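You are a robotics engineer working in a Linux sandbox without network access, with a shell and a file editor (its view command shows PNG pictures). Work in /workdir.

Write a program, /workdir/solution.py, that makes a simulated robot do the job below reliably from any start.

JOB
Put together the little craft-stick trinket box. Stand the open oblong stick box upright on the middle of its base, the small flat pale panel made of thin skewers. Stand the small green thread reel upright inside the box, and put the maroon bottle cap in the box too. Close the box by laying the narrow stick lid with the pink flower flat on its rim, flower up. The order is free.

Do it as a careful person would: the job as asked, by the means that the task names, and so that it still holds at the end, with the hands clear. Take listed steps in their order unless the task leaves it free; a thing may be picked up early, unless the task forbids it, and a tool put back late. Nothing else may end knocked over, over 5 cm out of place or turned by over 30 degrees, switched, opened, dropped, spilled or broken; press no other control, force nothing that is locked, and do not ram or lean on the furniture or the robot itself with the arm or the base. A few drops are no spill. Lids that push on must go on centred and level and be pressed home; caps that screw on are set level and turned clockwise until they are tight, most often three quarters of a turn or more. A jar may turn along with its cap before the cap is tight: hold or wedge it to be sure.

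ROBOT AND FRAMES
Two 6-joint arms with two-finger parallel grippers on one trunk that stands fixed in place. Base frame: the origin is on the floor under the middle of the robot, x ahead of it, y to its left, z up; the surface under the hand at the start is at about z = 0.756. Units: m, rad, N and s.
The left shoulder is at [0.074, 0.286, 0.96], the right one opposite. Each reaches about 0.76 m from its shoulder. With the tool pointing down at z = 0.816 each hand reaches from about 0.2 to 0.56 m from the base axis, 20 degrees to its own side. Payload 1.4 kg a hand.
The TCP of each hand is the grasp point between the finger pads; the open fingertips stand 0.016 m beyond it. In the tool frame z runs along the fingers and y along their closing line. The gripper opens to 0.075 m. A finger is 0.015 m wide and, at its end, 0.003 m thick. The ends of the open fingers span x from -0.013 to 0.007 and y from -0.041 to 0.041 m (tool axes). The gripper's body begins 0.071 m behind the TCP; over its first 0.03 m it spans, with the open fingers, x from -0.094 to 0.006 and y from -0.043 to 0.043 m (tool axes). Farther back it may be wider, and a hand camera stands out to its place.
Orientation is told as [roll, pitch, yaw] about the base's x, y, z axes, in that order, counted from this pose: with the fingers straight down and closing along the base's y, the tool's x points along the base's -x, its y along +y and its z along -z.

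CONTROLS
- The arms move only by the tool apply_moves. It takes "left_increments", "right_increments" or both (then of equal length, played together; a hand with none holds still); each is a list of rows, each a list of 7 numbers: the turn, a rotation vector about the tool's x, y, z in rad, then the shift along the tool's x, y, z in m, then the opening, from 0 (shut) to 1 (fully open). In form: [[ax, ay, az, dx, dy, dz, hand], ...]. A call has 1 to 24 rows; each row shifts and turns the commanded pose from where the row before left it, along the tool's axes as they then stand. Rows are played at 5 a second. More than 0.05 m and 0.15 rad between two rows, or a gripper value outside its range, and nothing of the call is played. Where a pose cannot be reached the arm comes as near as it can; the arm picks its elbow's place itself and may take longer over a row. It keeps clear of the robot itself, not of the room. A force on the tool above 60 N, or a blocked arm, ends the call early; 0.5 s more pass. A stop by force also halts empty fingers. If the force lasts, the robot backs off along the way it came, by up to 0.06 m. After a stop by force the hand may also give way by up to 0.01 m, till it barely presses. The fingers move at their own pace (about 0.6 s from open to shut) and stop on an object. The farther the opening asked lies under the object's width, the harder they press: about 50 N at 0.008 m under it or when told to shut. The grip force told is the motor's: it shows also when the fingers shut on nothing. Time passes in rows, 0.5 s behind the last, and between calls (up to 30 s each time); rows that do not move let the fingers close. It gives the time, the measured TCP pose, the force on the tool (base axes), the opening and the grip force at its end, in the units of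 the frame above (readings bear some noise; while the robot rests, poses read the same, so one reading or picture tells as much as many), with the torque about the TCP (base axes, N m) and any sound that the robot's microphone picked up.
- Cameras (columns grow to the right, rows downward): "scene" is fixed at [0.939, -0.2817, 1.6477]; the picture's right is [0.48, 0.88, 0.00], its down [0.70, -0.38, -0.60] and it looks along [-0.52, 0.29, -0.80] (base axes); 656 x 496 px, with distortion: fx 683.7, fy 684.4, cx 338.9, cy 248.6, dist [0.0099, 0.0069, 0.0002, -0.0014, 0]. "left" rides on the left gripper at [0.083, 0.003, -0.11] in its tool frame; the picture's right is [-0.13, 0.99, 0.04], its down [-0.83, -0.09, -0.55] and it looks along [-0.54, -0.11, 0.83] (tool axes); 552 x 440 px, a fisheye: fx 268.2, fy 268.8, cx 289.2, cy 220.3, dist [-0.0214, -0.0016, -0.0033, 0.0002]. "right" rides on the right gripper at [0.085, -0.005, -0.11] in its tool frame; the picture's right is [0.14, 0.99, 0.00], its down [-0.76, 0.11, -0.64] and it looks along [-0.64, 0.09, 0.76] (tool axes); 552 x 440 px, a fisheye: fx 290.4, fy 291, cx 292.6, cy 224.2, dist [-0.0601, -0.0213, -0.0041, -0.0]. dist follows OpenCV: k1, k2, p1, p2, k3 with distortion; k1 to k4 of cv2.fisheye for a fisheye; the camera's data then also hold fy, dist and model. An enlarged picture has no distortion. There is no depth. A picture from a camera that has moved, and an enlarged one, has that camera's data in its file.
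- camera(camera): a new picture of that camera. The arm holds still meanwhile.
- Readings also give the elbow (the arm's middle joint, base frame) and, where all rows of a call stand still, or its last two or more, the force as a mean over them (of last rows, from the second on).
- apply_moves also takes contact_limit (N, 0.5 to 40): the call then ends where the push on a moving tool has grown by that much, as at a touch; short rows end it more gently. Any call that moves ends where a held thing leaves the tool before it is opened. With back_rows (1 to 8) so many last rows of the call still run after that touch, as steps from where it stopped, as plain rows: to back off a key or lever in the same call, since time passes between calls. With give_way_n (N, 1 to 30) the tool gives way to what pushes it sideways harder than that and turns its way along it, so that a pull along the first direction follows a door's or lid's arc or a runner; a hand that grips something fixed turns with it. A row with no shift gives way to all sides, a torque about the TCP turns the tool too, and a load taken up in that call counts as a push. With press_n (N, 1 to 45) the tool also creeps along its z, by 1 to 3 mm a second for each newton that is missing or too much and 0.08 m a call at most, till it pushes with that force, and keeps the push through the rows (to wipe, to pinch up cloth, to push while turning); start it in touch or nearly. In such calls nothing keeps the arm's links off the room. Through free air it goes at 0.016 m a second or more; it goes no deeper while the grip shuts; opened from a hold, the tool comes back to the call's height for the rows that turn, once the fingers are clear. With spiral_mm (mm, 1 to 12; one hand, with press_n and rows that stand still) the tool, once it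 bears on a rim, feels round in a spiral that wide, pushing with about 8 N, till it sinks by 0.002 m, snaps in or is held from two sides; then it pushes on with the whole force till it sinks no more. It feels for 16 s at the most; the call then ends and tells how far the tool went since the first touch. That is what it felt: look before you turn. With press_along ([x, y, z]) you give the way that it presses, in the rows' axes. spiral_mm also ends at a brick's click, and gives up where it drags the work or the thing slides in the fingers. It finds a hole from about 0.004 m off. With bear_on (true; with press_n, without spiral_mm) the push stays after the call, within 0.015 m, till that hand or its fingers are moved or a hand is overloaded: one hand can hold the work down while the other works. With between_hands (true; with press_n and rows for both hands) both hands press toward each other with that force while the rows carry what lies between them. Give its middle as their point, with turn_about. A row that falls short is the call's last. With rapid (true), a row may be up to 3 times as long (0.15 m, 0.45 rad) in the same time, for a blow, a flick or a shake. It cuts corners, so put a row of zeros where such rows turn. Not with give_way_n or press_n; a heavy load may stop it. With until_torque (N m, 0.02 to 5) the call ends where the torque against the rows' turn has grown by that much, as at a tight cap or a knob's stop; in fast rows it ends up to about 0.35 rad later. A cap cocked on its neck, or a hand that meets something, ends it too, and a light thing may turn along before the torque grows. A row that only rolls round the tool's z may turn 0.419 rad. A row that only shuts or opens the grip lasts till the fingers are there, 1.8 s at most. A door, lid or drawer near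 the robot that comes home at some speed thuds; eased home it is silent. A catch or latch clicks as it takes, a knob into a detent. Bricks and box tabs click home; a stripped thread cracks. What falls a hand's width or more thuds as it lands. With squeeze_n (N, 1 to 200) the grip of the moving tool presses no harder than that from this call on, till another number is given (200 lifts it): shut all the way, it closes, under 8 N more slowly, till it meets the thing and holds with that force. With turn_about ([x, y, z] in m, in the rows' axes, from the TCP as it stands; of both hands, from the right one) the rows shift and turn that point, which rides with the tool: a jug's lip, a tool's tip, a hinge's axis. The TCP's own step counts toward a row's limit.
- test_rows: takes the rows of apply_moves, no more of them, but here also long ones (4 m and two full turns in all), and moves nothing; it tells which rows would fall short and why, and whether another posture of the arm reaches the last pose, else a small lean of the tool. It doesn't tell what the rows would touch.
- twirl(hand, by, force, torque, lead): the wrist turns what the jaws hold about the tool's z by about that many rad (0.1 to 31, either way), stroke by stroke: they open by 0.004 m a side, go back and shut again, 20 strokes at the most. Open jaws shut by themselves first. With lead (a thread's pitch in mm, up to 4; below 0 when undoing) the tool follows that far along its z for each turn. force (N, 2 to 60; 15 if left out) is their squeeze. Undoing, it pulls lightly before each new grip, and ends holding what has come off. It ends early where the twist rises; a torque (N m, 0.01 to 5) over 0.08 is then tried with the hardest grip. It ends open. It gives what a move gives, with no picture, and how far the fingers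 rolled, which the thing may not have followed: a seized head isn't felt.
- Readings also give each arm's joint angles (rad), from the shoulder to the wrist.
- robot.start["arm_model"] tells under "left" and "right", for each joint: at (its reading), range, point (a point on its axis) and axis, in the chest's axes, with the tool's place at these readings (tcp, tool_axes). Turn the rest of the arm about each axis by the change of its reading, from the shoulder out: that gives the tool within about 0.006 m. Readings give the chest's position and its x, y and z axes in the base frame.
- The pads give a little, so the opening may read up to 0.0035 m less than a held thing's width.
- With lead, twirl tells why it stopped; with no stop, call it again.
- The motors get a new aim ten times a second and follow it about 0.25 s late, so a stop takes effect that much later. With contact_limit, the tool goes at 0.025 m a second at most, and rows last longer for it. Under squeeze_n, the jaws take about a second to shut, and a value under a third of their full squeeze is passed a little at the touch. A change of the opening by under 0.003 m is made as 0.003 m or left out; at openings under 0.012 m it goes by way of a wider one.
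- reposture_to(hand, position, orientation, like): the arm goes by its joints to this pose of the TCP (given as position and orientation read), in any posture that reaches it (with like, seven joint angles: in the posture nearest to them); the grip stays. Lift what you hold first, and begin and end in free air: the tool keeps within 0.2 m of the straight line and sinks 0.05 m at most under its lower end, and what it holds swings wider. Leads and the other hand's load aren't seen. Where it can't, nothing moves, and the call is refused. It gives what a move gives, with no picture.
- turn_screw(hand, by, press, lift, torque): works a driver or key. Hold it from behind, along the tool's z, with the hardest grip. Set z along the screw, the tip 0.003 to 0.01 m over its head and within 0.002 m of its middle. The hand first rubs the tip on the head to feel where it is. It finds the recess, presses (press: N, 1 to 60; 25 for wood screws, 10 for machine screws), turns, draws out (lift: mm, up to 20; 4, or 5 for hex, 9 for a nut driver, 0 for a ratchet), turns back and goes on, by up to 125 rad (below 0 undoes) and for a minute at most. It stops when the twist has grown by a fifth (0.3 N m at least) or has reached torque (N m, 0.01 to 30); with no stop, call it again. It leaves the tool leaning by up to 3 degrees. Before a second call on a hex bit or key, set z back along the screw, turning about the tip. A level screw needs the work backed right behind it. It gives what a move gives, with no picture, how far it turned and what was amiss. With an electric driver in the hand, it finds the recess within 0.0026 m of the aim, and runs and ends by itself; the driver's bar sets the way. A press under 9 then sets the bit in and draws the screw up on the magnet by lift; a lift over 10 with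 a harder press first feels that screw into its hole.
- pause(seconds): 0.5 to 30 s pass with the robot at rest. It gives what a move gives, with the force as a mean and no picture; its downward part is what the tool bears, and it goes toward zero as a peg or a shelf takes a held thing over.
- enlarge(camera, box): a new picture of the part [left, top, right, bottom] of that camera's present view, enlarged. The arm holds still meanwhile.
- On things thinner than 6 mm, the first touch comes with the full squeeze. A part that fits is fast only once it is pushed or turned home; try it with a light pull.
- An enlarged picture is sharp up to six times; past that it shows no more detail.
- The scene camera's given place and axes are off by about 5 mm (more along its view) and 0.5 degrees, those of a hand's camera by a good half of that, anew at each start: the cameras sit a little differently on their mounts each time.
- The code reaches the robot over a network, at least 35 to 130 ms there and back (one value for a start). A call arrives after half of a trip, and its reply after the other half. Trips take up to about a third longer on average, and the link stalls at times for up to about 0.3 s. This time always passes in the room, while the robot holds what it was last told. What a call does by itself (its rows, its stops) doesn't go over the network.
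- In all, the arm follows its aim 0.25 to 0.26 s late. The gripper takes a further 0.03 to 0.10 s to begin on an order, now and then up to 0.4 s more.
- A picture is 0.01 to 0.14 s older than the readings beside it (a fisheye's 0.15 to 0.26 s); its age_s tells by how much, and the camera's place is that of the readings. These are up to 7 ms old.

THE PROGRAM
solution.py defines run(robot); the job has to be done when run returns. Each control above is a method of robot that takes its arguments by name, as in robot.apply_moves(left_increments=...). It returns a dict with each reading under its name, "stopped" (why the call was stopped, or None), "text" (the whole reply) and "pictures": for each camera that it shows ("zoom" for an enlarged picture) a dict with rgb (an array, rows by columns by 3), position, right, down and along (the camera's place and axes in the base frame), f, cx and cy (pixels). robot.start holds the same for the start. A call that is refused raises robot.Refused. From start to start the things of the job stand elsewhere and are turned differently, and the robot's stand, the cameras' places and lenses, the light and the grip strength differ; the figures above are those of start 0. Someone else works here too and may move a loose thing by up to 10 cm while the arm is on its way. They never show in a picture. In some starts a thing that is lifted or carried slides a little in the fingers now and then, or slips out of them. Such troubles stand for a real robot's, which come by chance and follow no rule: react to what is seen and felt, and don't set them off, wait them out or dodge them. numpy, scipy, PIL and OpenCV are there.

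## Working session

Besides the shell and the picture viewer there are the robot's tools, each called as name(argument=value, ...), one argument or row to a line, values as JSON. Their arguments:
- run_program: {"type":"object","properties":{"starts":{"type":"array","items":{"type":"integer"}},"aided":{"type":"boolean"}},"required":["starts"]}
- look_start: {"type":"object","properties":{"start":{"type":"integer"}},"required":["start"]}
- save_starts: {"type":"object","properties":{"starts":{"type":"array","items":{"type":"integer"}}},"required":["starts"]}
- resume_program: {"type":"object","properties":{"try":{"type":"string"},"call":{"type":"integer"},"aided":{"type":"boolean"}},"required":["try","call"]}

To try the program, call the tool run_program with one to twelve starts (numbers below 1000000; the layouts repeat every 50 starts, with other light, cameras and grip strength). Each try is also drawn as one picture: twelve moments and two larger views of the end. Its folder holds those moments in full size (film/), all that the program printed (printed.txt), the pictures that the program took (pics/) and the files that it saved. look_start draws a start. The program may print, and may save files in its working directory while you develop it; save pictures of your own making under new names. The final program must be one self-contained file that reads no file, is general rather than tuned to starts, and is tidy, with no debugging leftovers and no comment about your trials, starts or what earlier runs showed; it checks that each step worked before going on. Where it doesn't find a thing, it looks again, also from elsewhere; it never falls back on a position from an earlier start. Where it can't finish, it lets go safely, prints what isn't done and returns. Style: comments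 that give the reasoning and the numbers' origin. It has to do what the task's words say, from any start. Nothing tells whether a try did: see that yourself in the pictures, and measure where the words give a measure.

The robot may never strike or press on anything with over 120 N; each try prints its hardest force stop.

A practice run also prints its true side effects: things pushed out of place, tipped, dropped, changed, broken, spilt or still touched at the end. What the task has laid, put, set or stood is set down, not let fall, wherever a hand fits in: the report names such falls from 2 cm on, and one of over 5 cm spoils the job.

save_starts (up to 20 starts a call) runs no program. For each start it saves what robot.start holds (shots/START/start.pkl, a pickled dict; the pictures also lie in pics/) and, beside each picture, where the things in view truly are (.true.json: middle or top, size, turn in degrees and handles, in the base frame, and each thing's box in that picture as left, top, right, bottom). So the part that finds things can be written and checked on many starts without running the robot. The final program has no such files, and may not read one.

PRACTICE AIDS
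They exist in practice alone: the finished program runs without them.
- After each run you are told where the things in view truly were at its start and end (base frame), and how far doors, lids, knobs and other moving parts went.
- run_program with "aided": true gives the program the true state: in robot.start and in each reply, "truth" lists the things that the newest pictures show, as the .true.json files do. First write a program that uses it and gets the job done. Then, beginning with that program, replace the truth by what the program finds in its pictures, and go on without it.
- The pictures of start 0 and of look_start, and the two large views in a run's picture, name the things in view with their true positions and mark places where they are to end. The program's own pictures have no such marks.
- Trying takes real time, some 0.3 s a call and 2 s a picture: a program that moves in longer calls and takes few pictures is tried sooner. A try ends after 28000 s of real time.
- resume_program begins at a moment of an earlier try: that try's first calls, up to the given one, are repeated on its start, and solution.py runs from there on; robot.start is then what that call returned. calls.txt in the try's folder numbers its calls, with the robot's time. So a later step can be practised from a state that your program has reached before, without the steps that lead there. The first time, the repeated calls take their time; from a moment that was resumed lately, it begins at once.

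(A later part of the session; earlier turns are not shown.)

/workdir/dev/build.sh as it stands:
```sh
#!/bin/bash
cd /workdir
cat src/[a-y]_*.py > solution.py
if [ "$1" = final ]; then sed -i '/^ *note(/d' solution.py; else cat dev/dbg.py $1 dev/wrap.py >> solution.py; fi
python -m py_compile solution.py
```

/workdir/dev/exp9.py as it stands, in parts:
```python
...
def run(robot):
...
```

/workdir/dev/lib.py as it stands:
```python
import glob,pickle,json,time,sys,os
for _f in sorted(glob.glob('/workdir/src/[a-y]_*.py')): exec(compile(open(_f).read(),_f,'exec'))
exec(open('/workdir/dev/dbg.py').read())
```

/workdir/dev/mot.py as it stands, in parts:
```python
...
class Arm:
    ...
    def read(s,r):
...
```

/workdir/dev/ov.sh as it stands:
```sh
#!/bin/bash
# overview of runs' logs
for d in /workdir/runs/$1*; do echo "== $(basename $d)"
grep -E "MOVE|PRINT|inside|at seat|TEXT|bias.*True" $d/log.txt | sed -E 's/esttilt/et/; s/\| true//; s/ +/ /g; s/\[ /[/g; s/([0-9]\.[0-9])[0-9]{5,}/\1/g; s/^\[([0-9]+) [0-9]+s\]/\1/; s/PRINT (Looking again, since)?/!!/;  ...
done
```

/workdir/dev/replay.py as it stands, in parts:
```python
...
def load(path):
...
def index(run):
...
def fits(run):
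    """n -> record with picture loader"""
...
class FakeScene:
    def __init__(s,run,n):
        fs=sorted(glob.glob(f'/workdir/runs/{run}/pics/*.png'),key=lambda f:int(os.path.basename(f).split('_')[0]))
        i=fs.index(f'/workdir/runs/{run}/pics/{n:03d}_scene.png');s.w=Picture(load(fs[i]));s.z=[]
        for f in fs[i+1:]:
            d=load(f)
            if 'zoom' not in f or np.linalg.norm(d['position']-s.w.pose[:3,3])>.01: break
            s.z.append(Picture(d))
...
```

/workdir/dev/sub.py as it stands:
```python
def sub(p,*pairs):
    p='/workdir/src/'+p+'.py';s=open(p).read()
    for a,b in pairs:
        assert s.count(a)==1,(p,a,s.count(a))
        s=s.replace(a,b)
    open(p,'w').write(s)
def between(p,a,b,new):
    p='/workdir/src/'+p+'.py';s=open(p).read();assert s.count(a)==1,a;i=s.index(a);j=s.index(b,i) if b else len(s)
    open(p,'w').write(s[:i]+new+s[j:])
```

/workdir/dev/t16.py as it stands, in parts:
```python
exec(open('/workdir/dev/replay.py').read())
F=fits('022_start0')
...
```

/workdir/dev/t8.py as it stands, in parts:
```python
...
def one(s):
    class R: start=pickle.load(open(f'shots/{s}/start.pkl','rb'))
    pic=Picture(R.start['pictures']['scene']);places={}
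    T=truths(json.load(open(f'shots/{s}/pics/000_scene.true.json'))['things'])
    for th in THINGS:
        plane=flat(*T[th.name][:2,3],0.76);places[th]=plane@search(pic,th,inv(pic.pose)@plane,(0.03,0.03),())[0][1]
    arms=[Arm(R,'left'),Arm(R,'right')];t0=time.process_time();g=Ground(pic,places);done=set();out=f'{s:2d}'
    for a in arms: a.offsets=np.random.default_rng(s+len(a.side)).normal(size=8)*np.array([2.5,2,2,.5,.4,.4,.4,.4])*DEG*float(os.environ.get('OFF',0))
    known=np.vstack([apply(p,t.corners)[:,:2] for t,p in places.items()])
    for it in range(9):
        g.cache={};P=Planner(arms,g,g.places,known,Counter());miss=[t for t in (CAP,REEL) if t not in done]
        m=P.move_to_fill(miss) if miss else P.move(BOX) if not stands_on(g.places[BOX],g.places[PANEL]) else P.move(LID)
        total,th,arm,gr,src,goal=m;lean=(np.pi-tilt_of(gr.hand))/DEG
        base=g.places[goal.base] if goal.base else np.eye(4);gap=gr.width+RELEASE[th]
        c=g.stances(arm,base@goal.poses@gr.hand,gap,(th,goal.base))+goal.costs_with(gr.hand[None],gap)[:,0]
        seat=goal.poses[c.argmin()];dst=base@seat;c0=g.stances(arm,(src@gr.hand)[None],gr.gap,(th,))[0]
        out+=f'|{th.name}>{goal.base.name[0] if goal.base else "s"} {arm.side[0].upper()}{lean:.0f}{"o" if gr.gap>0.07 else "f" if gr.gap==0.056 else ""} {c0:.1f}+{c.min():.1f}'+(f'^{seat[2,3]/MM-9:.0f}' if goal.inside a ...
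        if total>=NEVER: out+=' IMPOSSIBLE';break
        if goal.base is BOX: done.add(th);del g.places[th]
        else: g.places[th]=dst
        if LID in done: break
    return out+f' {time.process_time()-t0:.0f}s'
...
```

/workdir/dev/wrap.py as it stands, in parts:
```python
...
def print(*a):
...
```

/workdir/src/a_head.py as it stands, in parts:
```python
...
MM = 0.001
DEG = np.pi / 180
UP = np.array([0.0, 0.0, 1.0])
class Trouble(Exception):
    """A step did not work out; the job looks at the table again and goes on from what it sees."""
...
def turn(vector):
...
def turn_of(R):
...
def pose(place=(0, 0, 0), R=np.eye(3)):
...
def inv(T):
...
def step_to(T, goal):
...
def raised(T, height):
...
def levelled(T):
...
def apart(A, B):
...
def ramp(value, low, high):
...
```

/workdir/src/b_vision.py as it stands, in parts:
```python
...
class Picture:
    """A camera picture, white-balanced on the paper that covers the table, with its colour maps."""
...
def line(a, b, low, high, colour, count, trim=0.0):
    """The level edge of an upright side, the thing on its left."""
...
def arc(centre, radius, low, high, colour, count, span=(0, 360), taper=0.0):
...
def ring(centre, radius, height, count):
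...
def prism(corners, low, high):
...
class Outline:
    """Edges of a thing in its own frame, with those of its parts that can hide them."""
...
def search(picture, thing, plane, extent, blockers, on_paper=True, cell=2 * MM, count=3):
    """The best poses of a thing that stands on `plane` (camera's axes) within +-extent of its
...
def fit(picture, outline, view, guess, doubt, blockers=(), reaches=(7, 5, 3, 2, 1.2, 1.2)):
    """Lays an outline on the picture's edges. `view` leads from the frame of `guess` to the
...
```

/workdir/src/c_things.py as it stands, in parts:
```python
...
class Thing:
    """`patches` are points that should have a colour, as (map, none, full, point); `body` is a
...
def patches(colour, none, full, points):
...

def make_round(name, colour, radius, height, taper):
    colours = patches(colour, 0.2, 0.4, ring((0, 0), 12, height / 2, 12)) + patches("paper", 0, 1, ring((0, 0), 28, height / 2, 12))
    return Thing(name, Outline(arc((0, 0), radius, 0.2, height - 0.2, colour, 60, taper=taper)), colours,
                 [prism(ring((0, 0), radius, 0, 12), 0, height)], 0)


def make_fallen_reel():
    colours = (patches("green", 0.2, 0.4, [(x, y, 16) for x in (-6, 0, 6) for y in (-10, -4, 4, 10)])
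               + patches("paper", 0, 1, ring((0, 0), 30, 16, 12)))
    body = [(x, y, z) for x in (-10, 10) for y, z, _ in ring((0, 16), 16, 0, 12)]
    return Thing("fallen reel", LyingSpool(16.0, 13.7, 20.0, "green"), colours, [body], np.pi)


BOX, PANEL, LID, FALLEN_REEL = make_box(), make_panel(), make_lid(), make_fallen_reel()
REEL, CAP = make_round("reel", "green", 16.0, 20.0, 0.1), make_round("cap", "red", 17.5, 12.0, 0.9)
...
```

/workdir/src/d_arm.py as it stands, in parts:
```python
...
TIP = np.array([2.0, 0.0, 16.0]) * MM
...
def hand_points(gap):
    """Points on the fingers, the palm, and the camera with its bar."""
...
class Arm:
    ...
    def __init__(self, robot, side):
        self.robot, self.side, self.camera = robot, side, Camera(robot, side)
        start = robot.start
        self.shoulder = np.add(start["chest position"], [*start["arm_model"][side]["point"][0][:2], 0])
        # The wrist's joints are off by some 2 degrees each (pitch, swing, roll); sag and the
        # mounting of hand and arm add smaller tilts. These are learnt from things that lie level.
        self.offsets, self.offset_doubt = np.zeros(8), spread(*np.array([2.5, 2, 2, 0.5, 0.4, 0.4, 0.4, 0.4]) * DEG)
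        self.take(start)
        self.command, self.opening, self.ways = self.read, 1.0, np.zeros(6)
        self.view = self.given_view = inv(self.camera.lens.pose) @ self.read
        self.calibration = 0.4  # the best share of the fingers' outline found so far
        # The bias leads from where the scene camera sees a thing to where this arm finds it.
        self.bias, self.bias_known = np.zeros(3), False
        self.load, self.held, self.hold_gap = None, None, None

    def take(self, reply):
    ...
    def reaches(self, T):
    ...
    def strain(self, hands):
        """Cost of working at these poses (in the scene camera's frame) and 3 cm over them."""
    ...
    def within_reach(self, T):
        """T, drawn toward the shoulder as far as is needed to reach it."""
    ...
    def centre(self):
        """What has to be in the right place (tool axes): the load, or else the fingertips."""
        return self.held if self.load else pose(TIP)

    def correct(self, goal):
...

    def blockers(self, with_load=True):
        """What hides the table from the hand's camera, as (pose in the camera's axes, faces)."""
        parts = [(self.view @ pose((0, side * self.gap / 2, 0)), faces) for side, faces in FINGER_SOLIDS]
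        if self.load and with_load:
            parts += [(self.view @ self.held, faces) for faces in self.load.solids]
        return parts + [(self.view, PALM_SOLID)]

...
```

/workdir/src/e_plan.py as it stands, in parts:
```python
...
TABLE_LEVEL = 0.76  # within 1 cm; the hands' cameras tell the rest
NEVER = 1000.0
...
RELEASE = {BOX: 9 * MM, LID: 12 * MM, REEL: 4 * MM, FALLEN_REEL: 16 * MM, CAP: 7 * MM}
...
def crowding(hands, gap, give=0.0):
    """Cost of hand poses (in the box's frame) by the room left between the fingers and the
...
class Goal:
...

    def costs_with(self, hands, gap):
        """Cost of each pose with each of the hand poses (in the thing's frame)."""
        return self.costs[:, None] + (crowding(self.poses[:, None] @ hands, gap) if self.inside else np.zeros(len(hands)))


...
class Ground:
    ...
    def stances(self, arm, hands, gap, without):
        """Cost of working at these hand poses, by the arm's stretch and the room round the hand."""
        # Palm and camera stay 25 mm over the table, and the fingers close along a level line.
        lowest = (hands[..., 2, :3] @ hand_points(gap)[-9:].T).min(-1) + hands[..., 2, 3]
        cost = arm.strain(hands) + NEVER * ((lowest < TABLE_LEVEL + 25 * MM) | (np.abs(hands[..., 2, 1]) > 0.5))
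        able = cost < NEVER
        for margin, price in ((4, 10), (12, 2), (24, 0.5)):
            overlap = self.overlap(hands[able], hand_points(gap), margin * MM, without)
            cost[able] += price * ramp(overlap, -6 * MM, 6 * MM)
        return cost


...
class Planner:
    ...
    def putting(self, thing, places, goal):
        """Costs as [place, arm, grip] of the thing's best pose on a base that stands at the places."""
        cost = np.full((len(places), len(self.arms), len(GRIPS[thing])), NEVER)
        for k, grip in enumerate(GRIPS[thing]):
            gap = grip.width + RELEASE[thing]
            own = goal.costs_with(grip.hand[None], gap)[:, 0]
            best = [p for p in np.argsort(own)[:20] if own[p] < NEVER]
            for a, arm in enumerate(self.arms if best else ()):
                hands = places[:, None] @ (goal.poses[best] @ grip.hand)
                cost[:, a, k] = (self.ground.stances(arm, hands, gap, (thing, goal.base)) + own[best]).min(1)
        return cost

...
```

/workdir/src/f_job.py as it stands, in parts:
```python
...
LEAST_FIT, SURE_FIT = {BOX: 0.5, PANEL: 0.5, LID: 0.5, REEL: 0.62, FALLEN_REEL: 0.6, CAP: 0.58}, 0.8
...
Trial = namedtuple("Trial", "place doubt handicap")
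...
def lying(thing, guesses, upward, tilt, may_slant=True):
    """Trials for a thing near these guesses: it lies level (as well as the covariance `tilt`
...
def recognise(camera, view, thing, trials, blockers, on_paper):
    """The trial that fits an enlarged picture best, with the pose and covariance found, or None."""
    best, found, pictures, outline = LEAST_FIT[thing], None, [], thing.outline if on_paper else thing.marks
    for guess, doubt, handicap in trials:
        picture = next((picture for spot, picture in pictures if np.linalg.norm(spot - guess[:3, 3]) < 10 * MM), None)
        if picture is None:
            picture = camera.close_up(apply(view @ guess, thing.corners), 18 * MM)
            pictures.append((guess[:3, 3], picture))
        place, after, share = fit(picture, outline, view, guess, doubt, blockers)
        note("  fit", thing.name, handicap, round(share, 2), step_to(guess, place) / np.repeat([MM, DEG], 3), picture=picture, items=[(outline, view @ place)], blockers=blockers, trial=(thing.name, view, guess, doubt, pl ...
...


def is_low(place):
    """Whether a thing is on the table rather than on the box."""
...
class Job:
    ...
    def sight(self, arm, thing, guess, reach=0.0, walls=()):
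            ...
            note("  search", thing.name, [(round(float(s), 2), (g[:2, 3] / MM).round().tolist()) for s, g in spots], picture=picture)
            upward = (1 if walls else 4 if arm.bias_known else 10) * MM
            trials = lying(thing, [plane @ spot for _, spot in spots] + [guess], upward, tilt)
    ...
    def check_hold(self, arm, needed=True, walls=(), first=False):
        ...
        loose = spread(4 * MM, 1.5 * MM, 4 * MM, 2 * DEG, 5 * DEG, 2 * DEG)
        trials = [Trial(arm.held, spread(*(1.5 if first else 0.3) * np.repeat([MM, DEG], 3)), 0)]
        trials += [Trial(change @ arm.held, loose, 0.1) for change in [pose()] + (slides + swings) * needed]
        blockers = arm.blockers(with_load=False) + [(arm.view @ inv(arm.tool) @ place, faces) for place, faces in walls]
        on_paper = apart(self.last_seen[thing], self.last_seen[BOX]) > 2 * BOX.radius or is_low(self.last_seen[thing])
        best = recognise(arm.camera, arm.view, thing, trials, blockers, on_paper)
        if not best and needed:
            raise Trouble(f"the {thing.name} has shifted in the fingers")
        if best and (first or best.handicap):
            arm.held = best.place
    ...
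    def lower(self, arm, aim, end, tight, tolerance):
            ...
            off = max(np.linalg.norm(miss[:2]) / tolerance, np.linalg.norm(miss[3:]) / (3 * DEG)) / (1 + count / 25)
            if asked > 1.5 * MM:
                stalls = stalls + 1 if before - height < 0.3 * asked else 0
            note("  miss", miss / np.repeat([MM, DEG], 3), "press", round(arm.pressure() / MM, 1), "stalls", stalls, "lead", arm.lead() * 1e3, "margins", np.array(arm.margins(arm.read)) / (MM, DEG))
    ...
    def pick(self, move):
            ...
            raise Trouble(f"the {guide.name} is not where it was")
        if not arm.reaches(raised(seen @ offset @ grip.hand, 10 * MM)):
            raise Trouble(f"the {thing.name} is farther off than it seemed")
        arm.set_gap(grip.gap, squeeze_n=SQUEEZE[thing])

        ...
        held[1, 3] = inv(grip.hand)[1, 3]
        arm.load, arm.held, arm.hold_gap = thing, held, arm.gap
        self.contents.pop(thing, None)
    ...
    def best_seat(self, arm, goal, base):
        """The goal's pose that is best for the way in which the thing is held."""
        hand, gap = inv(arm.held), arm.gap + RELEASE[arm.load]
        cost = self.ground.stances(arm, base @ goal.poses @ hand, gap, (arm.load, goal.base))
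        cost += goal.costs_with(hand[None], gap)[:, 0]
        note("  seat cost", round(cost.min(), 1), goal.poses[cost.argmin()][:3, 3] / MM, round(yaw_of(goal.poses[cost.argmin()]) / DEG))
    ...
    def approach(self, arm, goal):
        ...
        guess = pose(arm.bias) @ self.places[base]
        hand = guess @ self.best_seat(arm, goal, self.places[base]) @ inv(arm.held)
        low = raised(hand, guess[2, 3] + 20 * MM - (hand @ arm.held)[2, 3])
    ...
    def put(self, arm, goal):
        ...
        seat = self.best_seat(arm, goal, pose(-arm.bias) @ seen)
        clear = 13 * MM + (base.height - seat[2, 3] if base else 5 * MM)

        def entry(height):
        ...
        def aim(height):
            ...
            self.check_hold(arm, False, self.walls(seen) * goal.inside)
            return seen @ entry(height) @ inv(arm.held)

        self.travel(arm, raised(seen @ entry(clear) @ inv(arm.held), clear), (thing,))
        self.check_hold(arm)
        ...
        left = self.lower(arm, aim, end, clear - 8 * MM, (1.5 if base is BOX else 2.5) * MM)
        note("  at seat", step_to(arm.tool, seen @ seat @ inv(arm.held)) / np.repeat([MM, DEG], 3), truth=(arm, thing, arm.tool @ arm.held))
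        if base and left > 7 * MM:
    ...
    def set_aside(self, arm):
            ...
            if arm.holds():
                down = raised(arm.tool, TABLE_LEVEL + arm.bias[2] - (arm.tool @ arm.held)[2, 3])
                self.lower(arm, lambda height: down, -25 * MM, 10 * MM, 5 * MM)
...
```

View /workdir/dev/a.png

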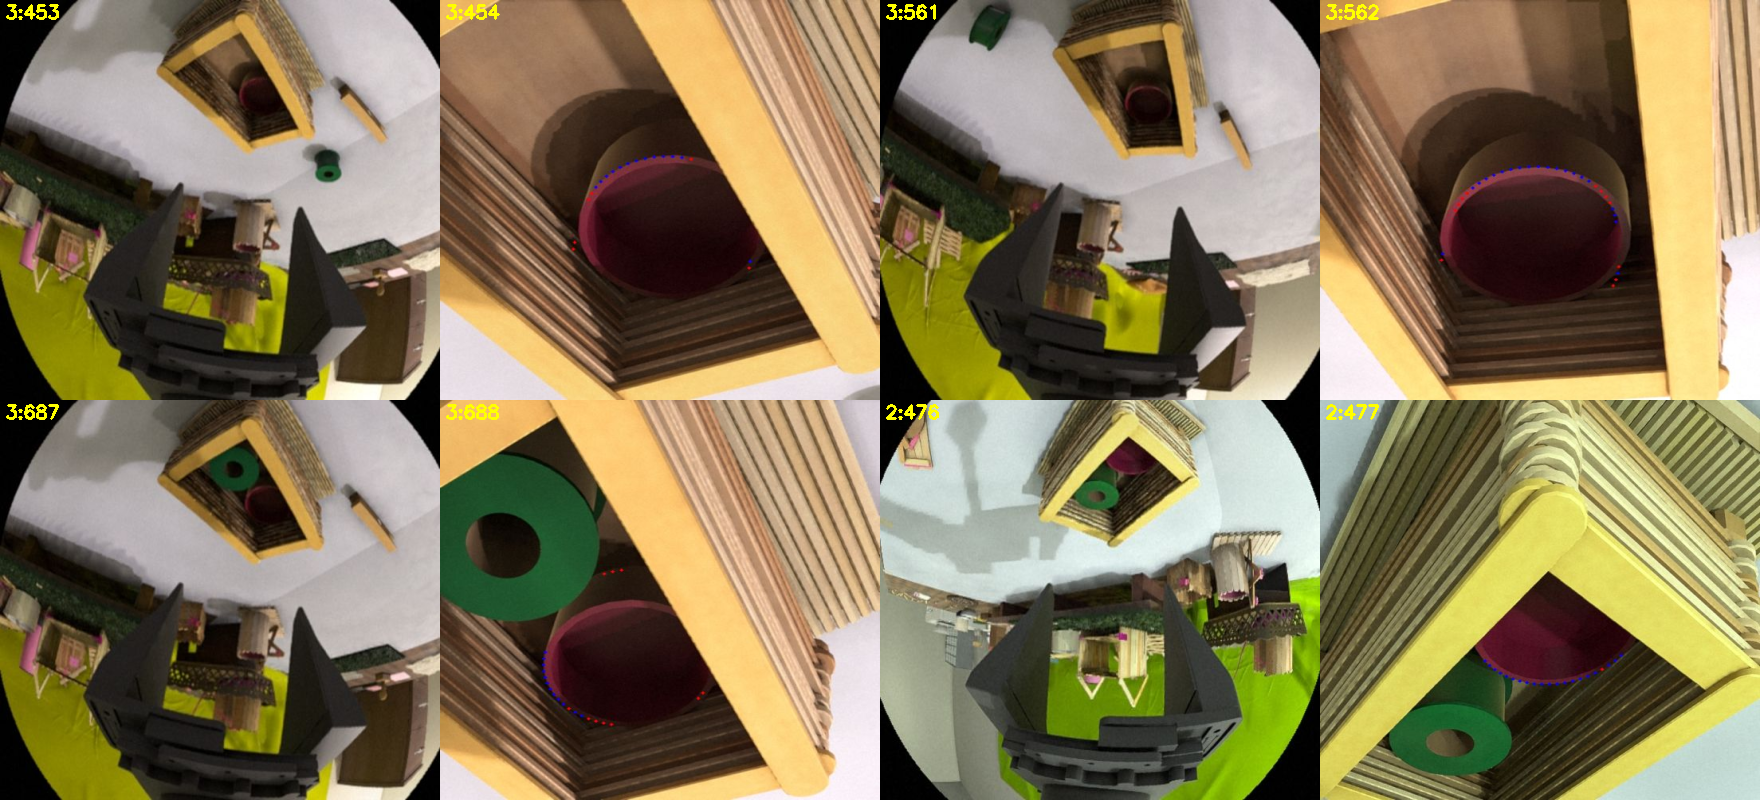

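```bash
cd /workdir && cat > /tmp/e3.py <<'E'
exec(open('/workdir/dev/sub.py').read())
between('c_things','def make_round(','def make_fallen_reel','''def make_round(name, colour, radius, height, taper):
    """In the box the glossy side of reel and cap mirrors the floor, and only the top stands out."""
    colours = (patches(colour, 0.2, 0.4, ring((0, 0), 12, height - 2, 12))
               + patches("paper", 0, 1, ring((0, 0), 28, height / 2, 12)))
    whole = Outline(arc((0, 0), radius, 0.2, height - 0.2, colour, 60, taper=taper))
    top = Outline(arc((0, 0), radius, height - 0.6, height - 0.2, colour, 60))
    return Thing(name, whole, colours, [prism(ring((0, 0), radius, 0, 12), 0, height)], 0, top)


''')
E
python /tmp/e3.py; cat > dev/t17.py <<'E'
exec(open('/workdir/dev/replay.py').read())
from multiprocessing import Pool
def one(run):
  F=fits(run);out=[]
  w=sorted(glob.glob(f'/workdir/runs/{run}/pics/*.png'),key=lambda f:int(os.path.basename(f).split('_')[0]));box=None
  for n,r in F.items():
    name,view,guess,doubt,place=r['trial']
    if name=='box' and (F.get(n-1) is None or r['args'][3]-r['args'][2]>bs): box=view@place;bs=r['args'][3]-r['args'][2]
    if name in('reel','cap') and F.get(n-1) is None and abs(doubt[2,2]-1e-6)<1e-9 and name in r['truth']:
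        th={'reel':REEL,'cap':CAP}[name];true=(inv(r['truth']['box'])@r['truth'][name])[:3,3]/MM
        if abs(true[0])>30 or abs(true[1])>8 or abs(true[2]-9)>1: continue
        pic=Picture(load(r['path']));whole=Picture(load(w[w.index(r['path'])-1]))
        plane=levelled(inv(view)@box@pose(UP*.009));s=f'{run[1:3]}/{run[9:]} {n} {name}'
        for o in (th.outline,th.marks):
            keep=th.marks;th.marks=o;spots=search(whole,th,view@plane,(0.03,0.03),r['blockers'],False);th.marks=keep
            res=[(fit(pic,o,view,t.place,t.doubt,r['blockers']),t.handicap) for t in lying(th,[plane@g for _,g in spots],MM,doubt[3:5,3:5])]
            if not res: s+=' none';continue
            (p,_,sh),h=max(res,key=lambda x:x[0][2]-x[1]);e=(inv(box)@view@p)[:3,3]/MM-true
            s+=f' | {sh:.2f}{"*" if h else ""} {e[0]:.0f} {e[1]:.0f}'
        out.append(s)
  return out
with Pool(2) as p: L=sum(p.map(one,[os.path.basename(d) for a in sys.argv[1:] for d in sorted(glob.glob(f'/workdir/runs/{a}*'))],1),[])
for nm in ('cap','reel'):
    M=[l for l in L if nm in l]
    for i in range(0,len(M),3): print('   '.join(l.ljust(46) for l in M[i:i+3]))
E
OMP_NUM_THREADS=1 python dev/t17.py 026 022_start4 022_start8
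```

```text
multiprocessing.pool.RemoteTraceback: 
"""
Traceback (most recent call last):
  File "/workdir/dev/t17.py", line 8, in one
    if name=='box' and (F.get(n-1) is None or r['args'][3]-r['args'][2]>bs): box=view@place;bs=r['args'][3]-r['args'][2]
                                                                        ^^
UnboundLocalError: cannot access local variable 'bs' where it is not associated with a value
"""

The above exception was the direct cause of the following exception:

Traceback (most recent call last):
  File "/workdir/dev/t17.py", line 22, in <module>
    with Pool(2) as p: L=sum(p.map(one,[os.path.basename(d) for a in sys.argv[1:] for d in sorted(glob.glob(f'/workdir/runs/{a}*'))],1),[])
                             ~~~~~^^^^^^^^^^^^^^^^^^^^^^^^^^^^^^^^^^^^^^^^^^^^^^^^^^^^^^^^^^^^^^^^^^^^^^^^^^^^^^^^^^^^^^^^^^^^^^^^^^^^^
UnboundLocalError: cannot access local variable 'bs' where it is not associated with a value
```

```bash
cd /workdir && sed -i 's/;box=None/;box=None;bs=-1/' dev/t17.py; OMP_NUM_THREADS=1 python dev/t17.py 026 022_start4 022_start8 2>&1 | tail -30
```

```text
26/0 140 cap | 1.00* 2 0 | 1.00* 2 0             26/0 187 cap | 1.00* 3 0 | 1.00* 3 0             26/0 244 cap | 1.00* 1 1 | 1.00* 1 1          
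26/0 299 cap | 0.98* 2 0 | 0.98* 2 0             26/0 369 cap | 0.94* 3 -1 | 0.92* 3 -1           26/0 414 cap | 0.95 2 -2 | 0.95 2 -2          
26/1 158 cap | 0.80* 0 0 | 0.85 1 -0             26/1 226 cap | 0.69 -1 -0 | 0.75 1 -0            26/1 345 cap | 0.71 1 -1 | 0.81 2 -0          
26/1 393 cap | 1.00 1 -2 | 0.95 1 -2             26/2 123 cap | 0.83* -3 1 | 0.92* 1 -0           26/2 182 cap | 0.78 -0 2 | 0.78 1 1           
26/2 225 cap | 0.80* -1 2 | 0.87 2 1             26/2 293 cap | 0.62 -0 2 | 0.93 2 1              26/2 341 cap | 0.76* 0 1 | 0.92 2 0           
26/2 421 cap | 0.80* -0 1 | 0.87 2 0             26/2 477 cap | 0.95 3 1 | 0.95 3 1               26/3 401 cap | 0.80* 2 1 | 0.57 2 -0          
26/3 454 cap | 0.89* -3 6 | 0.73 1 0             26/3 506 cap | 0.80* 3 -2 | 0.73* 2 1            26/3 562 cap | 0.62 -6 3 | 0.78 1 1           
26/3 606 cap | 0.88* 2 0 | 0.73 2 0              26/3 688 cap | 0.72 -5 6 | 0.77 1 1              22/4 200 cap | 0.96* 2 1 | 0.88* 2 3          
22/4 277 cap | 0.70 2 1 | 0.96* 2 0              22/8 126 cap | 0.79* 2 -1 | 0.79* 2 -0           22/8 153 cap | 0.79* 3 -2 | 0.80* 4 -2        
22/8 221 cap | 0.90* 4 -3 | 1.00* 1 -2        
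26/0 367 reel | 0.98 2 0 | 1.00 2 -0             26/0 412 reel | 1.00 2 -2 | 1.00 2 -2            26/1 343 reel | 0.90 2 -1 | 0.98 2 -1         
26/1 391 reel | 0.97 1 -2 | 0.97 1 -2            26/2 419 reel | 0.96 2 -0 | 0.96 2 0             26/2 471 reel | 0.71 3 1 | 0.94 3 1           
26/3 686 reel | 1.00 2 -0 | 0.98 1 -0            22/4 275 reel | 1.00 2 0 | 1.00 2 0              22/8 219 reel | 1.00 2 -0 | 0.78 2 -0         
```

```bash
cd /workdir && cat > /tmp/e4.py <<'E'
exec(open('/workdir/dev/sub.py').read())
sub('d_arm',
("        self.load, self.held, self.hold_gap = None, None, None\n","        self.load, self.grip, self.held, self.hold_gap = None, None, None, None\n"),
('''        """What has to be in the right place (tool axes): the load, or else the fingertips."""
        return self.held if self.load else pose(TIP)
''','''        """What has to be in the right place (tool axes): the load, or else the fingertips. A slant
        in the fingers that lifts the load's edge by under 2 mm does no harm, and is not made up for."""
        if not self.load:
            return pose(TIP)
        back, most = turn_of(inv(self.grip.hand @ self.held)) * (1, 1, 0), 2 * MM / self.load.radius
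        return self.held @ pose(R=turn(back * most / max(np.linalg.norm(back), most)))
'''))
sub('e_plan',
('''        # Palm and camera stay 25 mm over the table, and the fingers close along a level line.
        lowest = (hands[..., 2, :3] @ hand_points(gap)[-9:].T).min(-1) + hands[..., 2, 3]
        cost = arm.strain(hands) + NEVER * ((lowest < TABLE_LEVEL + 25 * MM) | (np.abs(hands[..., 2, 1]) > 0.5))
''','''        # Palm and camera keep off the table, and the fingers close along a level line.
        lowest = (hands[..., 2, :3] @ hand_points(gap)[-9:].T).min(-1) + hands[..., 2, 3] - TABLE_LEVEL
        cost = arm.strain(hands) + 8 * ramp(lowest, 32 * MM, 12 * MM) ** 2
        cost += NEVER * ((lowest < 12 * MM) | (np.abs(hands[..., 2, 1]) > 0.5))
'''),
('''    def costs_with(self, hands, gap):
        """Cost of each pose with each of the hand poses (in the thing's frame)."""
        return self.costs[:, None] + (crowding(self.poses[:, None] @ hands, gap) if self.inside else np.zeros(len(hands)))
''','''    def costs_with(self, hand, gap, give=0.0):
        """Cost of each pose with the hand at this pose in the thing's frame."""
        return self.costs + (crowding(self.poses @ hand, gap, give) if self.inside else 0)
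'''),
("goal.costs_with(grip.hand[None], gap)[:, 0]","goal.costs_with(grip.hand, gap)"))
sub('f_job',
('''    best, found, pictures, outline = LEAST_FIT[thing], None, [], thing.outline if on_paper else thing.marks
''','''    found, pictures, outline = None, [], thing.outline if on_paper else thing.marks
    best = LEAST_FIT[thing] - 0.13 * (thing is CAP and not on_paper)  # deep in the box's shadow
'''),
("upward = (1 if walls else","upward = (2 if walls else"),
("np.repeat([MM, DEG], 3)), 0)]\n        trials += [Trial(change","np.repeat([MM, DEG], 3)), -0.12)]\n        trials += [Trial(change"),
('''        on_paper = apart(self.last_seen[thing], self.last_seen[BOX]) > 2 * BOX.radius or is_low(self.last_seen[thing])
        best = recognise(arm.camera, arm.view, thing, trials, blockers, on_paper)
''','''        over_box = apart(self.last_seen[thing], self.last_seen[BOX]) < 2 * BOX.radius and not is_low(self.last_seen[thing])
        best = recognise(arm.camera, arm.view, thing, trials, blockers, not (thing is LID and over_box))
'''),
("if best and (first or best.handicap):","if best and (first or best.handicap > 0):"),
("arm.load, arm.held, arm.hold_gap = thing, held, arm.gap","arm.load, arm.grip, arm.held, arm.hold_gap = thing, grip, held, arm.gap"),
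("hand, gap = inv(arm.held), arm.gap + RELEASE[arm.load]","hand, gap = inv(arm.centre()), arm.gap + RELEASE[arm.load]"),
("cost += goal.costs_with(hand[None], gap)[:, 0]","cost += goal.costs_with(hand, gap, 1.5 * MM)"),
("self.places[base]) @ inv(arm.held)","self.places[base]) @ inv(arm.centre())"),
("return seen @ entry(height) @ inv(arm.held)","return seen @ entry(height) @ inv(arm.centre())"),
("seen @ entry(clear) @ inv(arm.held)","seen @ entry(clear) @ inv(arm.centre())"),
("step_to(arm.tool, seen @ seat @ inv(arm.held))","step_to(arm.tool @ arm.centre(), seen @ seat)"),
("clear = 13 * MM + (base.height","clear = 15 * MM + (base.height"),
('''            if asked > 1.5 * MM:
''','''            if apart(arm.within_reach(raised(goal, min(height, tight))), goal) > 2 * tolerance:
                raise Trouble(f"that is too far for the {arm.side} arm")
            if asked > 1.5 * MM:
'''),
('''        if not arm.reaches(raised(seen @ offset @ grip.hand, 10 * MM)):
            raise Trouble(f"the {thing.name} is farther off than it seemed")
''',''),
("down = raised(arm.tool, TABLE_LEVEL + arm.bias[2] - (arm.tool @ arm.held)[2, 3])","down = arm.within_reach(raised(arm.tool, TABLE_LEVEL + arm.bias[2] - (arm.tool @ arm.held)[2, 3]))"),
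)
E
python /tmp/e4.py; sed -i 's/goal.costs_with(gr.hand\[None\],gap)\[:,0\]/goal.costs_with(gr.hand,gap)/' dev/t8.py; (echo "WHICH=[CAP,LID,LID];SEED=0"; cat dev/exp9.py) > /tmp/x.py; dev/build.sh /tmp/x.py
```

```text
(no output)
```

run_program(
  starts=[5,6,7,9,10,11,12,13],
  aided=true,
)

```text
start 5: the program ran to its end; ended at 416 s after 501 calls; force stops 0; side effects: none; picture: runs/027_start5/film.png
truly, at the start (base frame, m): stick box middle [0.587, -0.24, 0.787], turned 121.0 degrees; middle of the skewer panel, across the skewers top [0.448, -0.091, 0.771], turned 155.0 degrees; green thread reel middle [0.49, 0.132, 0.774], turned 167.0 degrees; stick box top [0.589, -0.238, 0.773], turned 125.0 degrees; maroon bottle cap middle [0.559, 0.258, 0.77], turned 99.0 degrees; flower lid middle [0.398, -0.248, 0.777], turned -179.0 degrees; skewer panel middle [0.448, -0.091, 0.768], turned 155.0 degrees; peg lever middle [0.509, 0.046, 0.775], turned to -0.0 degrees (shut 0.0, open 16.0); clamping peg middle [0.508, 0.052, 0.767], turned -88.0 degrees
truly, at the end (base frame, m): stick box middle [0.449, -0.095, 0.794], turned -121.0 degrees; middle of the skewer panel, across the skewers top [0.448, -0.091, 0.771], turned 155.0 degrees; green thread reel middle [0.436, -0.113, 0.79], turned -174.0 degrees; stick box top [0.447, -0.094, 0.78], turned -117.0 degrees; maroon bottle cap middle [0.46, -0.078, 0.786], turned 77.0 degrees; flower lid middle [0.445, -0.095, 0.829], turned -111.0 degrees
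truly, parts that move: peg lever turns from 0 (shut) to 16 (open) degrees: -0 at the start, -0 to -0 on the way, -0 at the end
The trinket box is put together.

start 6: the program ran to its end; ended at 466 s after 591 calls; force stops 0; side effects: none; picture: runs/027_start6/film.png
truly, at the start (base frame, m): stick box middle [0.618, -0.288, 0.778], turned 180.0 degrees; middle of the skewer panel, across the skewers top [0.623, -0.153, 0.763], turned -15.0 degrees; green thread reel middle [0.579, 0.116, 0.765], turned 5.0 degrees; stick box top [0.618, -0.285, 0.765], turned -176.0 degrees; maroon bottle cap middle [0.437, 0.201, 0.761], turned -153.0 degrees; flower lid middle [0.424, -0.189, 0.769], turned 12.0 degrees; peg lever middle [0.487, 0.051, 0.766], turned to -0.0 degrees (shut 0.0, open 16.0); clamping peg middle [0.487, 0.057, 0.759], turned -90.0 degrees; skewer panel middle [0.623, -0.153, 0.759], turned -15.0 degrees
truly, at the end (base frame, m): stick box middle [0.622, -0.15, 0.785], turned 69.0 degrees; middle of the skewer panel, across the skewers top [0.624, -0.152, 0.763], turned -15.0 degrees; green thread reel middle [0.629, -0.129, 0.782], turned -95.0 degrees; stick box top [0.625, -0.15, 0.772], turned 73.0 degrees; maroon bottle cap middle [0.619, -0.171, 0.778], turned 14.0 degrees; flower lid middle [0.622, -0.154, 0.821], turned -103.0 degrees; cotton rag middle [0.518, 0.705, 0.756], its own corners [[0.36, 0.824, 0.757], [0.394, 0.566, 0.758], [0.658, 0.594, 0.756], [0.625, 0.851, 0.758]], 100% lying open
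truly, parts that move: peg lever turns from 0 (shut) to 16 (open) degrees: -0 at the start, -0 to -0 on the way, -0 at the end
The trinket box is put together.

start 7: the program ran to its end; ended at 529 s after 591 calls; force stops 0; side effects: none; picture: runs/027_start7/film.png
truly, at the start (base frame, m): stick box middle [0.498, -0.201, 0.774], turned -61.0 degrees; middle of the skewer panel, across the skewers top [0.513, -0.01, 0.758], turned 139.0 degrees; green thread reel middle [0.552, 0.2, 0.761], turned -28.0 degrees; stick box top [0.496, -0.202, 0.76], turned -57.0 degrees; maroon bottle cap middle [0.547, 0.324, 0.757], turned -65.0 degrees; flower lid middle [0.369, -0.16, 0.764], turned 112.0 degrees; peg lever middle [0.432, 0.097, 0.762], turned to -0.0 degrees (shut 0.0, open 16.0); clamping peg middle [0.433, 0.103, 0.755], turned -97.0 degrees; skewer panel middle [0.513, -0.01, 0.755], turned 139.0 degrees
truly, at the end (base frame, m): stick box middle [0.51, -0.01, 0.781], turned 42.0 degrees; middle of the skewer panel, across the skewers top [0.513, -0.01, 0.758], turned 139.0 degrees; green thread reel middle [0.527, 0.004, 0.777], turned -164.0 degrees; stick box top [0.512, -0.011, 0.767], turned 47.0 degrees; maroon bottle cap middle [0.498, -0.026, 0.773], turned -144.0 degrees; flower lid middle [0.515, -0.009, 0.817], turned 51.0 degrees
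truly, parts that move: peg lever turns from 0 (shut) to 16 (open) degrees: -0 at the start, -0 to -0 on the way, -0 at the end
The trinket box is put together.

start 9: the program ran to its end; ended at 544 s after 594 calls; force stops 0; side effects: none; picture: runs/027_start9/film.png
truly, at the start (base frame, m): stick box middle [0.572, -0.24, 0.778], turned 108.0 degrees; middle of the skewer panel, across the skewers top [0.577, -0.046, 0.763], turned -167.0 degrees; green thread reel middle [0.618, 0.102, 0.766], turned -42.0 degrees; stick box top [0.574, -0.239, 0.765], turned 112.0 degrees; maroon bottle cap middle [0.424, 0.109, 0.762], turned -67.0 degrees; flower lid middle [0.378, -0.23, 0.769], turned 148.0 degrees; peg lever middle [0.503, -0.001, 0.767], turned to -0.0 degrees (shut 0.0, open 16.0); clamping peg middle [0.503, 0.005, 0.759], turned -95.0 degrees; skewer panel middle [0.577, -0.046, 0.759], turned -167.0 degrees; wood chip middle [0.716, -0.335, 0.834], turned -120.0 degrees
truly, at the end (base frame, m): stick box middle [0.571, -0.048, 0.785], turned 96.0 degrees; middle of the skewer panel, across the skewers top [0.577, -0.046, 0.763], turned -167.0 degrees; green thread reel middle [0.572, -0.024, 0.782], turned -106.0 degrees; stick box top [0.574, -0.047, 0.772], turned 100.0 degrees; maroon bottle cap middle [0.575, -0.068, 0.778], turned -61.0 degrees; flower lid middle [0.574, -0.034, 0.813], turned 110.0 degrees
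truly, parts that move: peg lever turns from 0 (shut) to 16 (open) degrees: -0 at the start, -0 to -0 on the way, -0 at the end
Giving up, since the cap is not to be found.
Not done: the cap is not in its place in the box.
Not done: the reel is not in its place in the box.
Not done: the lid does not lie flat on the box.

start 10: the program ran to its end; ended at 305 s after 431 calls; force stops 0; side effects: none; picture: runs/027_start10/film.png
truly, at the start (base frame, m): stick box middle [0.544, -0.258, 0.783], turned -176.0 degrees; middle of the skewer panel, across the skewers top [0.548, -0.118, 0.768], turned -56.0 degrees; green thread reel middle [0.511, -0.011, 0.771], turned 121.0 degrees; stick box top [0.543, -0.255, 0.77], turned -171.0 degrees; maroon bottle cap middle [0.531, 0.135, 0.767], turned 53.0 degrees; flower lid middle [0.394, -0.203, 0.774], turned -38.0 degrees; peg lever middle [0.466, -0.002, 0.771], turned to -0.0 degrees (shut 0.0, open 16.0); clamping peg middle [0.466, 0.005, 0.764], turned -94.0 degrees; skewer panel middle [0.548, -0.118, 0.764], turned -56.0 degrees; wood chip middle [0.656, -0.331, 0.839], turned -119.0 degrees
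truly, at the end (base frame, m): stick box middle [0.548, -0.122, 0.79], turned -154.0 degrees; middle of the skewer panel, across the skewers top [0.548, -0.118, 0.768], turned -56.0 degrees; green thread reel middle [0.528, -0.132, 0.787], turned 153.0 degrees; stick box top [0.546, -0.12, 0.777], turned -149.0 degrees; maroon bottle cap middle [0.563, -0.113, 0.783], turned 83.0 degrees; flower lid middle [0.545, -0.12, 0.826], turned -142.0 degrees; cotton rag middle [0.504, 0.651, 0.761], its own corners [[0.355, 0.782, 0.762], [0.37, 0.522, 0.763], [0.635, 0.53, 0.761], [0.622, 0.789, 0.763]], 100% lying open
truly, parts that move: peg lever turns from 0 (shut) to 16 (open) degrees: -0 at the start, -0 to -0 on the way, -0 at the end; bead box lid turns from 0 (shut) to 150 (open) degrees: -0 at the start, -0 to -0 on the way, -0 at the end
The trinket box is put together.

start 11: the program ran to its end; ended at 314 s after 454 calls; force stops 0; side effects: none; picture: runs/027_start11/film.png
truly, at the start (base frame, m): stick box middle [0.574, -0.125, 0.78], turned -34.0 degrees; middle of the skewer panel, across the skewers top [0.524, 0.106, 0.765], turned 38.0 degrees; green thread reel middle [0.566, 0.31, 0.767], turned 74.0 degrees; stick box top [0.573, -0.127, 0.767], turned -30.0 degrees; maroon bottle cap middle [0.479, 0.264, 0.763], turned -140.0 degrees; flower lid middle [0.436, -0.099, 0.77], turned 150.0 degrees; peg lever middle [0.424, 0.165, 0.768], turned to -0.0 degrees (shut 0.0, open 16.0); clamping peg middle [0.423, 0.172, 0.761], turned -83.0 degrees; skewer panel middle [0.524, 0.106, 0.761], turned 38.0 degrees
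truly, at the end (base frame, m): stick box middle [0.528, 0.103, 0.787], turned -60.0 degrees; middle of the skewer panel, across the skewers top [0.524, 0.106, 0.765], turned 38.0 degrees; green thread reel middle [0.535, 0.085, 0.784], turned 20.0 degrees; stick box top [0.526, 0.101, 0.774], turned -55.0 degrees; maroon bottle cap middle [0.514, 0.118, 0.78], turned -103.0 degrees; flower lid middle [0.526, 0.104, 0.823], turned 131.0 degrees; cotton rag middle [0.431, 0.745, 0.758], its own corners [[0.26, 0.845, 0.759], [0.324, 0.593, 0.76], [0.583, 0.651, 0.758], [0.52, 0.903, 0.76]], 100% lying open
truly, parts that move: peg lever turns from 0 (shut) to 16 (open) degrees: -0 at the start, -0 to -0 on the way, -0 at the end
The trinket box is put together.

start 12: the program ran to its end; ended at 495 s after 606 calls; force stops 0; side effects: none; picture: runs/027_start12/film.png
truly, at the start (base frame, m): stick box middle [0.519, -0.017, 0.792], turned 49.0 degrees; middle of the skewer panel, across the skewers top [0.528, 0.133, 0.777], turned -94.0 degrees; green thread reel middle [0.479, 0.33, 0.78], turned -138.0 degrees; stick box top [0.522, -0.018, 0.779], turned 53.0 degrees; maroon bottle cap middle [0.336, 0.381, 0.776], turned -70.0 degrees; flower lid middle [0.403, 0.019, 0.783], turned -83.0 degrees; peg lever middle [0.41, 0.212, 0.781], turned to -0.0 degrees (shut 0.0, open 16.0); clamping peg middle [0.409, 0.218, 0.773], turned -85.0 degrees; skewer panel middle [0.528, 0.133, 0.773], turned -94.0 degrees
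truly, at the end (base frame, m): stick box middle [0.526, 0.132, 0.799], turned 168.0 degrees; middle of the skewer panel, across the skewers top [0.528, 0.133, 0.777], turned -94.0 degrees; green thread reel middle [0.505, 0.138, 0.796], turned -147.0 degrees; stick box top [0.526, 0.135, 0.786], turned 172.0 degrees; maroon bottle cap middle [0.544, 0.131, 0.792], turned 28.0 degrees; flower lid middle [0.524, 0.138, 0.835], turned 178.0 degrees; cotton rag middle [0.433, 0.76, 0.771], its own corners [[0.265, 0.865, 0.771], [0.322, 0.611, 0.772], [0.583, 0.663, 0.77], [0.526, 0.916, 0.772]], 100% lying open
truly, parts that move: peg lever turns from 0 (shut) to 16 (open) degrees: -0 at the start, -0 to -0 on the way, -0 at the end
The trinket box is put together.

start 13: the program ran to its end; ended at 371 s after 455 calls; force stops 0; side effects: none; picture: runs/027_start13/film.png
truly, at the start (base frame, m): stick box middle [0.494, -0.257, 0.777], turned -66.0 degrees; middle of the skewer panel, across the skewers top [0.515, -0.118, 0.762], turned -105.0 degrees; green thread reel middle [0.529, 0.025, 0.765], turned 61.0 degrees; stick box top [0.492, -0.258, 0.764], turned -61.0 degrees; maroon bottle cap middle [0.522, 0.09, 0.761], turned -72.0 degrees; flower lid middle [0.347, -0.308, 0.768], turned -139.0 degrees; peg lever middle [0.475, -0.005, 0.765], turned to -0.0 degrees (shut 0.0, open 16.0); clamping peg middle [0.476, 0.001, 0.758], turned -95.0 degrees; skewer panel middle [0.515, -0.118, 0.758], turned -105.0 degrees; wood chip middle [0.639, -0.335, 0.833], turned -120.0 degrees; pen stand with a star middle [0.668, 0.025, 0.796], turned -109.0 degrees
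truly, at the end (base frame, m): stick box middle [0.514, -0.119, 0.784], turned 158.0 degrees; middle of the skewer panel, across the skewers top [0.515, -0.118, 0.762], turned -105.0 degrees; green thread reel middle [0.494, -0.111, 0.781], turned 12.0 degrees; stick box top [0.514, -0.117, 0.771], turned 162.0 degrees; maroon bottle cap middle [0.533, -0.122, 0.777], turned -170.0 degrees; flower lid middle [0.514, -0.115, 0.82], turned 167.0 degrees; cotton rag middle [0.503, 0.649, 0.755], its own corners [[0.356, 0.782, 0.756], [0.366, 0.522, 0.757], [0.632, 0.526, 0.755], [0.623, 0.785, 0.757]], 100% lying open
truly, parts that move: peg lever turns from 0 (shut) to 16 (open) degrees: -0 at the start, -0 to -0 on the way, -0 at the end
The trinket box is put together.
```

```bash
cd /workdir && dev/ov.sh 027 100 | grep -vE "inside|seat|TEXT" | sed -E 's/ \[[-0-9. ]+\]$//'; tail -n 400 runs/027_start9/log.txt | grep -A16 DROP | sed -E 's/ +/ /g' | cut -c1-120
```

```text
== 027_start10
8 MOVE cap to box right lean 40 c 6.8
105 MOVE reel to box right lean 30 c 3.9
203 MOVE box to panel right lean 20 c 2.6
284 MOVE lid to box right lean 20 c 3.0
325 !!Looking DROP lid
326 !! dropped on purpose.
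340 MOVE lid to box right lean 0 c 2.9
431 !!The trinket box is put together.
== 027_start11
12 MOVE box to panel right lean 40 c 12.2
85 MOVE cap to box left lean 20 c 2.5
199 MOVE reel to box left lean 20 c 6.0
300 MOVE lid to box right lean 40 c 3.9
341 !!Looking DROP lid
342 !! dropped on purpose.
357 MOVE lid to box left lean 20 c 3.0
454 !!The trinket box is put together.
== 027_start12
8 MOVE box to panel left lean 30 c 10.1
85 MOVE cap to box left lean 20 c 3.2
121 !!Looking DROP cap
122 !! dropped on purpose.
139 MOVE cap to box left lean 20 c 8.0
169 !! that is too far for the left arm.
186 MOVE cap to box left lean 20 c 5.0
216 !! the fingers do not get down beside the cap.
234 MOVE cap to box left lean 20 c 11.5
264 !! the fingers do not get down beside the cap.
281 MOVE cap to box left lean 20 c 20.2
382 MOVE reel to box left lean 20 c 3.6
493 MOVE lid to box left lean 20 c 2.6
606 !!The trinket box is put together.
== 027_start13
8 MOVE box to panel right lean 10 c 12.6
13 bias right [-4. -4. -5.2] shift [-64.6 -26.3 -5.2] True
13 !! the box is not where it was.
26 MOVE cap to box right lean 40 c 5.0
64 !!Looking DROP cap
65 !! dropped on purpose.
85 MOVE cap to box right lean 20 c 2.9
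206 MOVE box to panel right lean 10 c 8.2
275 MOVE reel to box right lean 30 c 4.1
379 MOVE lid to box right lean 0 c 3.4
455 !!The trinket box is put together.
== 027_start5
10 MOVE box to panel right lean 20 c 12.6
73 MOVE cap to box left lean 30 c 3.4
196 MOVE reel to box right lean 40 c 6.2
257 !! the reel cannot be put there with this grip.
275 MOVE reel to box right lean 40 c 6.7
368 MOVE lid to box right lean 0 c 3.3
414 !!Looking DROP lid
415 !! dropped on purpose.
427 MOVE lid to box right lean 0 c 2.5
501 !!The trinket box is put together.
== 027_start6
10 MOVE box to [44. -4.] right lean 30 c 13.5
64 MOVE cap to box left lean 20 c 2.5
187 MOVE reel to box left lean 30 c 3.9
296 MOVE box to panel right lean 30 c 3.4
371 MOVE lid to box right lean 40 c 3.8
401 !! the right arm stopped: stopped in row 3 (right hand): the held thing left the tool; the comma
425 MOVE lid to box right lean 30 c 3.8
468 !!Looking DROP lid
469 !! dropped on purpose.
483 MOVE lid to box right lean 40 c 3.9
591 !!The trinket box is put together.
== 027_start7
10 MOVE box to [46. -14.] right lean 0 c 14.9
79 MOVE cap to box left lean 40 c 4.4
113 !!Looking DROP cap
114 !! dropped on purpose.
131 MOVE cap to box right lean 30 c 3.8
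169 !! the fingers do not get down beside the cap.
185 MOVE cap to box right lean 30 c 10.2
217 !! the fingers do not get down beside the cap.
233 MOVE cap to box right lean 30 c 20.4
318 MOVE reel to box left lean 30 c 4.7
421 MOVE box to panel right lean 30 c 2.8
509 MOVE lid to box right lean 20 c 4.2
591 !!The trinket box is put together.
== 027_start9
10 MOVE box to [40. -6.] right lean 0 c 14.1
15 bias right [4. 4. -7.] shift [12. 71.1 -7. ] True
15 !! the box is not where it was.
26 MOVE box to [42. -4.] right lean 30 c 15.1
87 MOVE cap to box left lean 20 c 2.5
189 MOVE reel to box left lean 30 c 4.3
295 MOVE box to panel right lean 30 c 3.7
363 MOVE lid to box right lean 40 c 3.4
403 !!Looking DROP lid
404 !! dropped on purpose.
571 !!Giving up, since the cap is not to be found.
594 !!Not done: the cap is not in its place in the box.
594 !!Not done: the reel is not in its place in the box.
594 !!Not done: the lid does not lie flat on the box.
[403 371s] PRINT Looking DROP lid
[404 372s] PRINT Looking again, since dropped on purpose.
[408 379s] fit lid 0 0.1 [-0.7 -5.5 4.3 -0. -0. -2.4] #267
[409 379s] fit lid 0 0.31 [ 1.7 1.9 4.2 -0. 0. -2. ] #268
[410 379s] fit lid 0 0.2 [-0.4 3.8 -0.6 0. -0. 6.6] #269
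[411 379s] fit lid 0 0.15 [ 1.6 4.9 -1.8 -0. -0. -6.9] #270
[411 379s] fit lid 0.15 0.27 [-3.3 3.8 -6.5 17.2 4. 0.4] #271
[411 379s] fit lid 0.15 0.26 [ 2.2 2.1 5.3 -1.1 0.8 -1.2] #272
[411 379s] fit lid 0.15 0.21 [-1.7 2. -0.2 5.4 -3.3 4.7] #273
[411 379s] fit lid 0.15 0.16 [ 2.8 6.1 -1.3 -0.9 -2.1 -7.7] #274
[412 379s] fit lid -0.1 0.0 [0. 0. 0. 0. 0. 0.] #275
[413 379s] fit lid 0 0.16 [-1.1 1.3 1.3 -0. -0. 0.8] #276
[414 379s] fit lid 0 0.18 [ 3.1 1.4 8.9 -0. -0. 1. ] #277
[415 379s] fit lid 0 0.22 [ 2.3 2.4 3.2 -0.1 0. 2.8] #278
[415 379s] fit lid 0.15 0.2 [-1.2 1.5 -0.6 -2. -2.9 2.1] #279
[415 379s] fit lid 0.15 0.24 [ 6.5 1.2 11.4 -7.2 -8.9 2.4] #280
[415 379s] fit lid 0.15 0.29 [ 0.2 -2.4 0.8 -6.5 -3.6 5.7] #281
```

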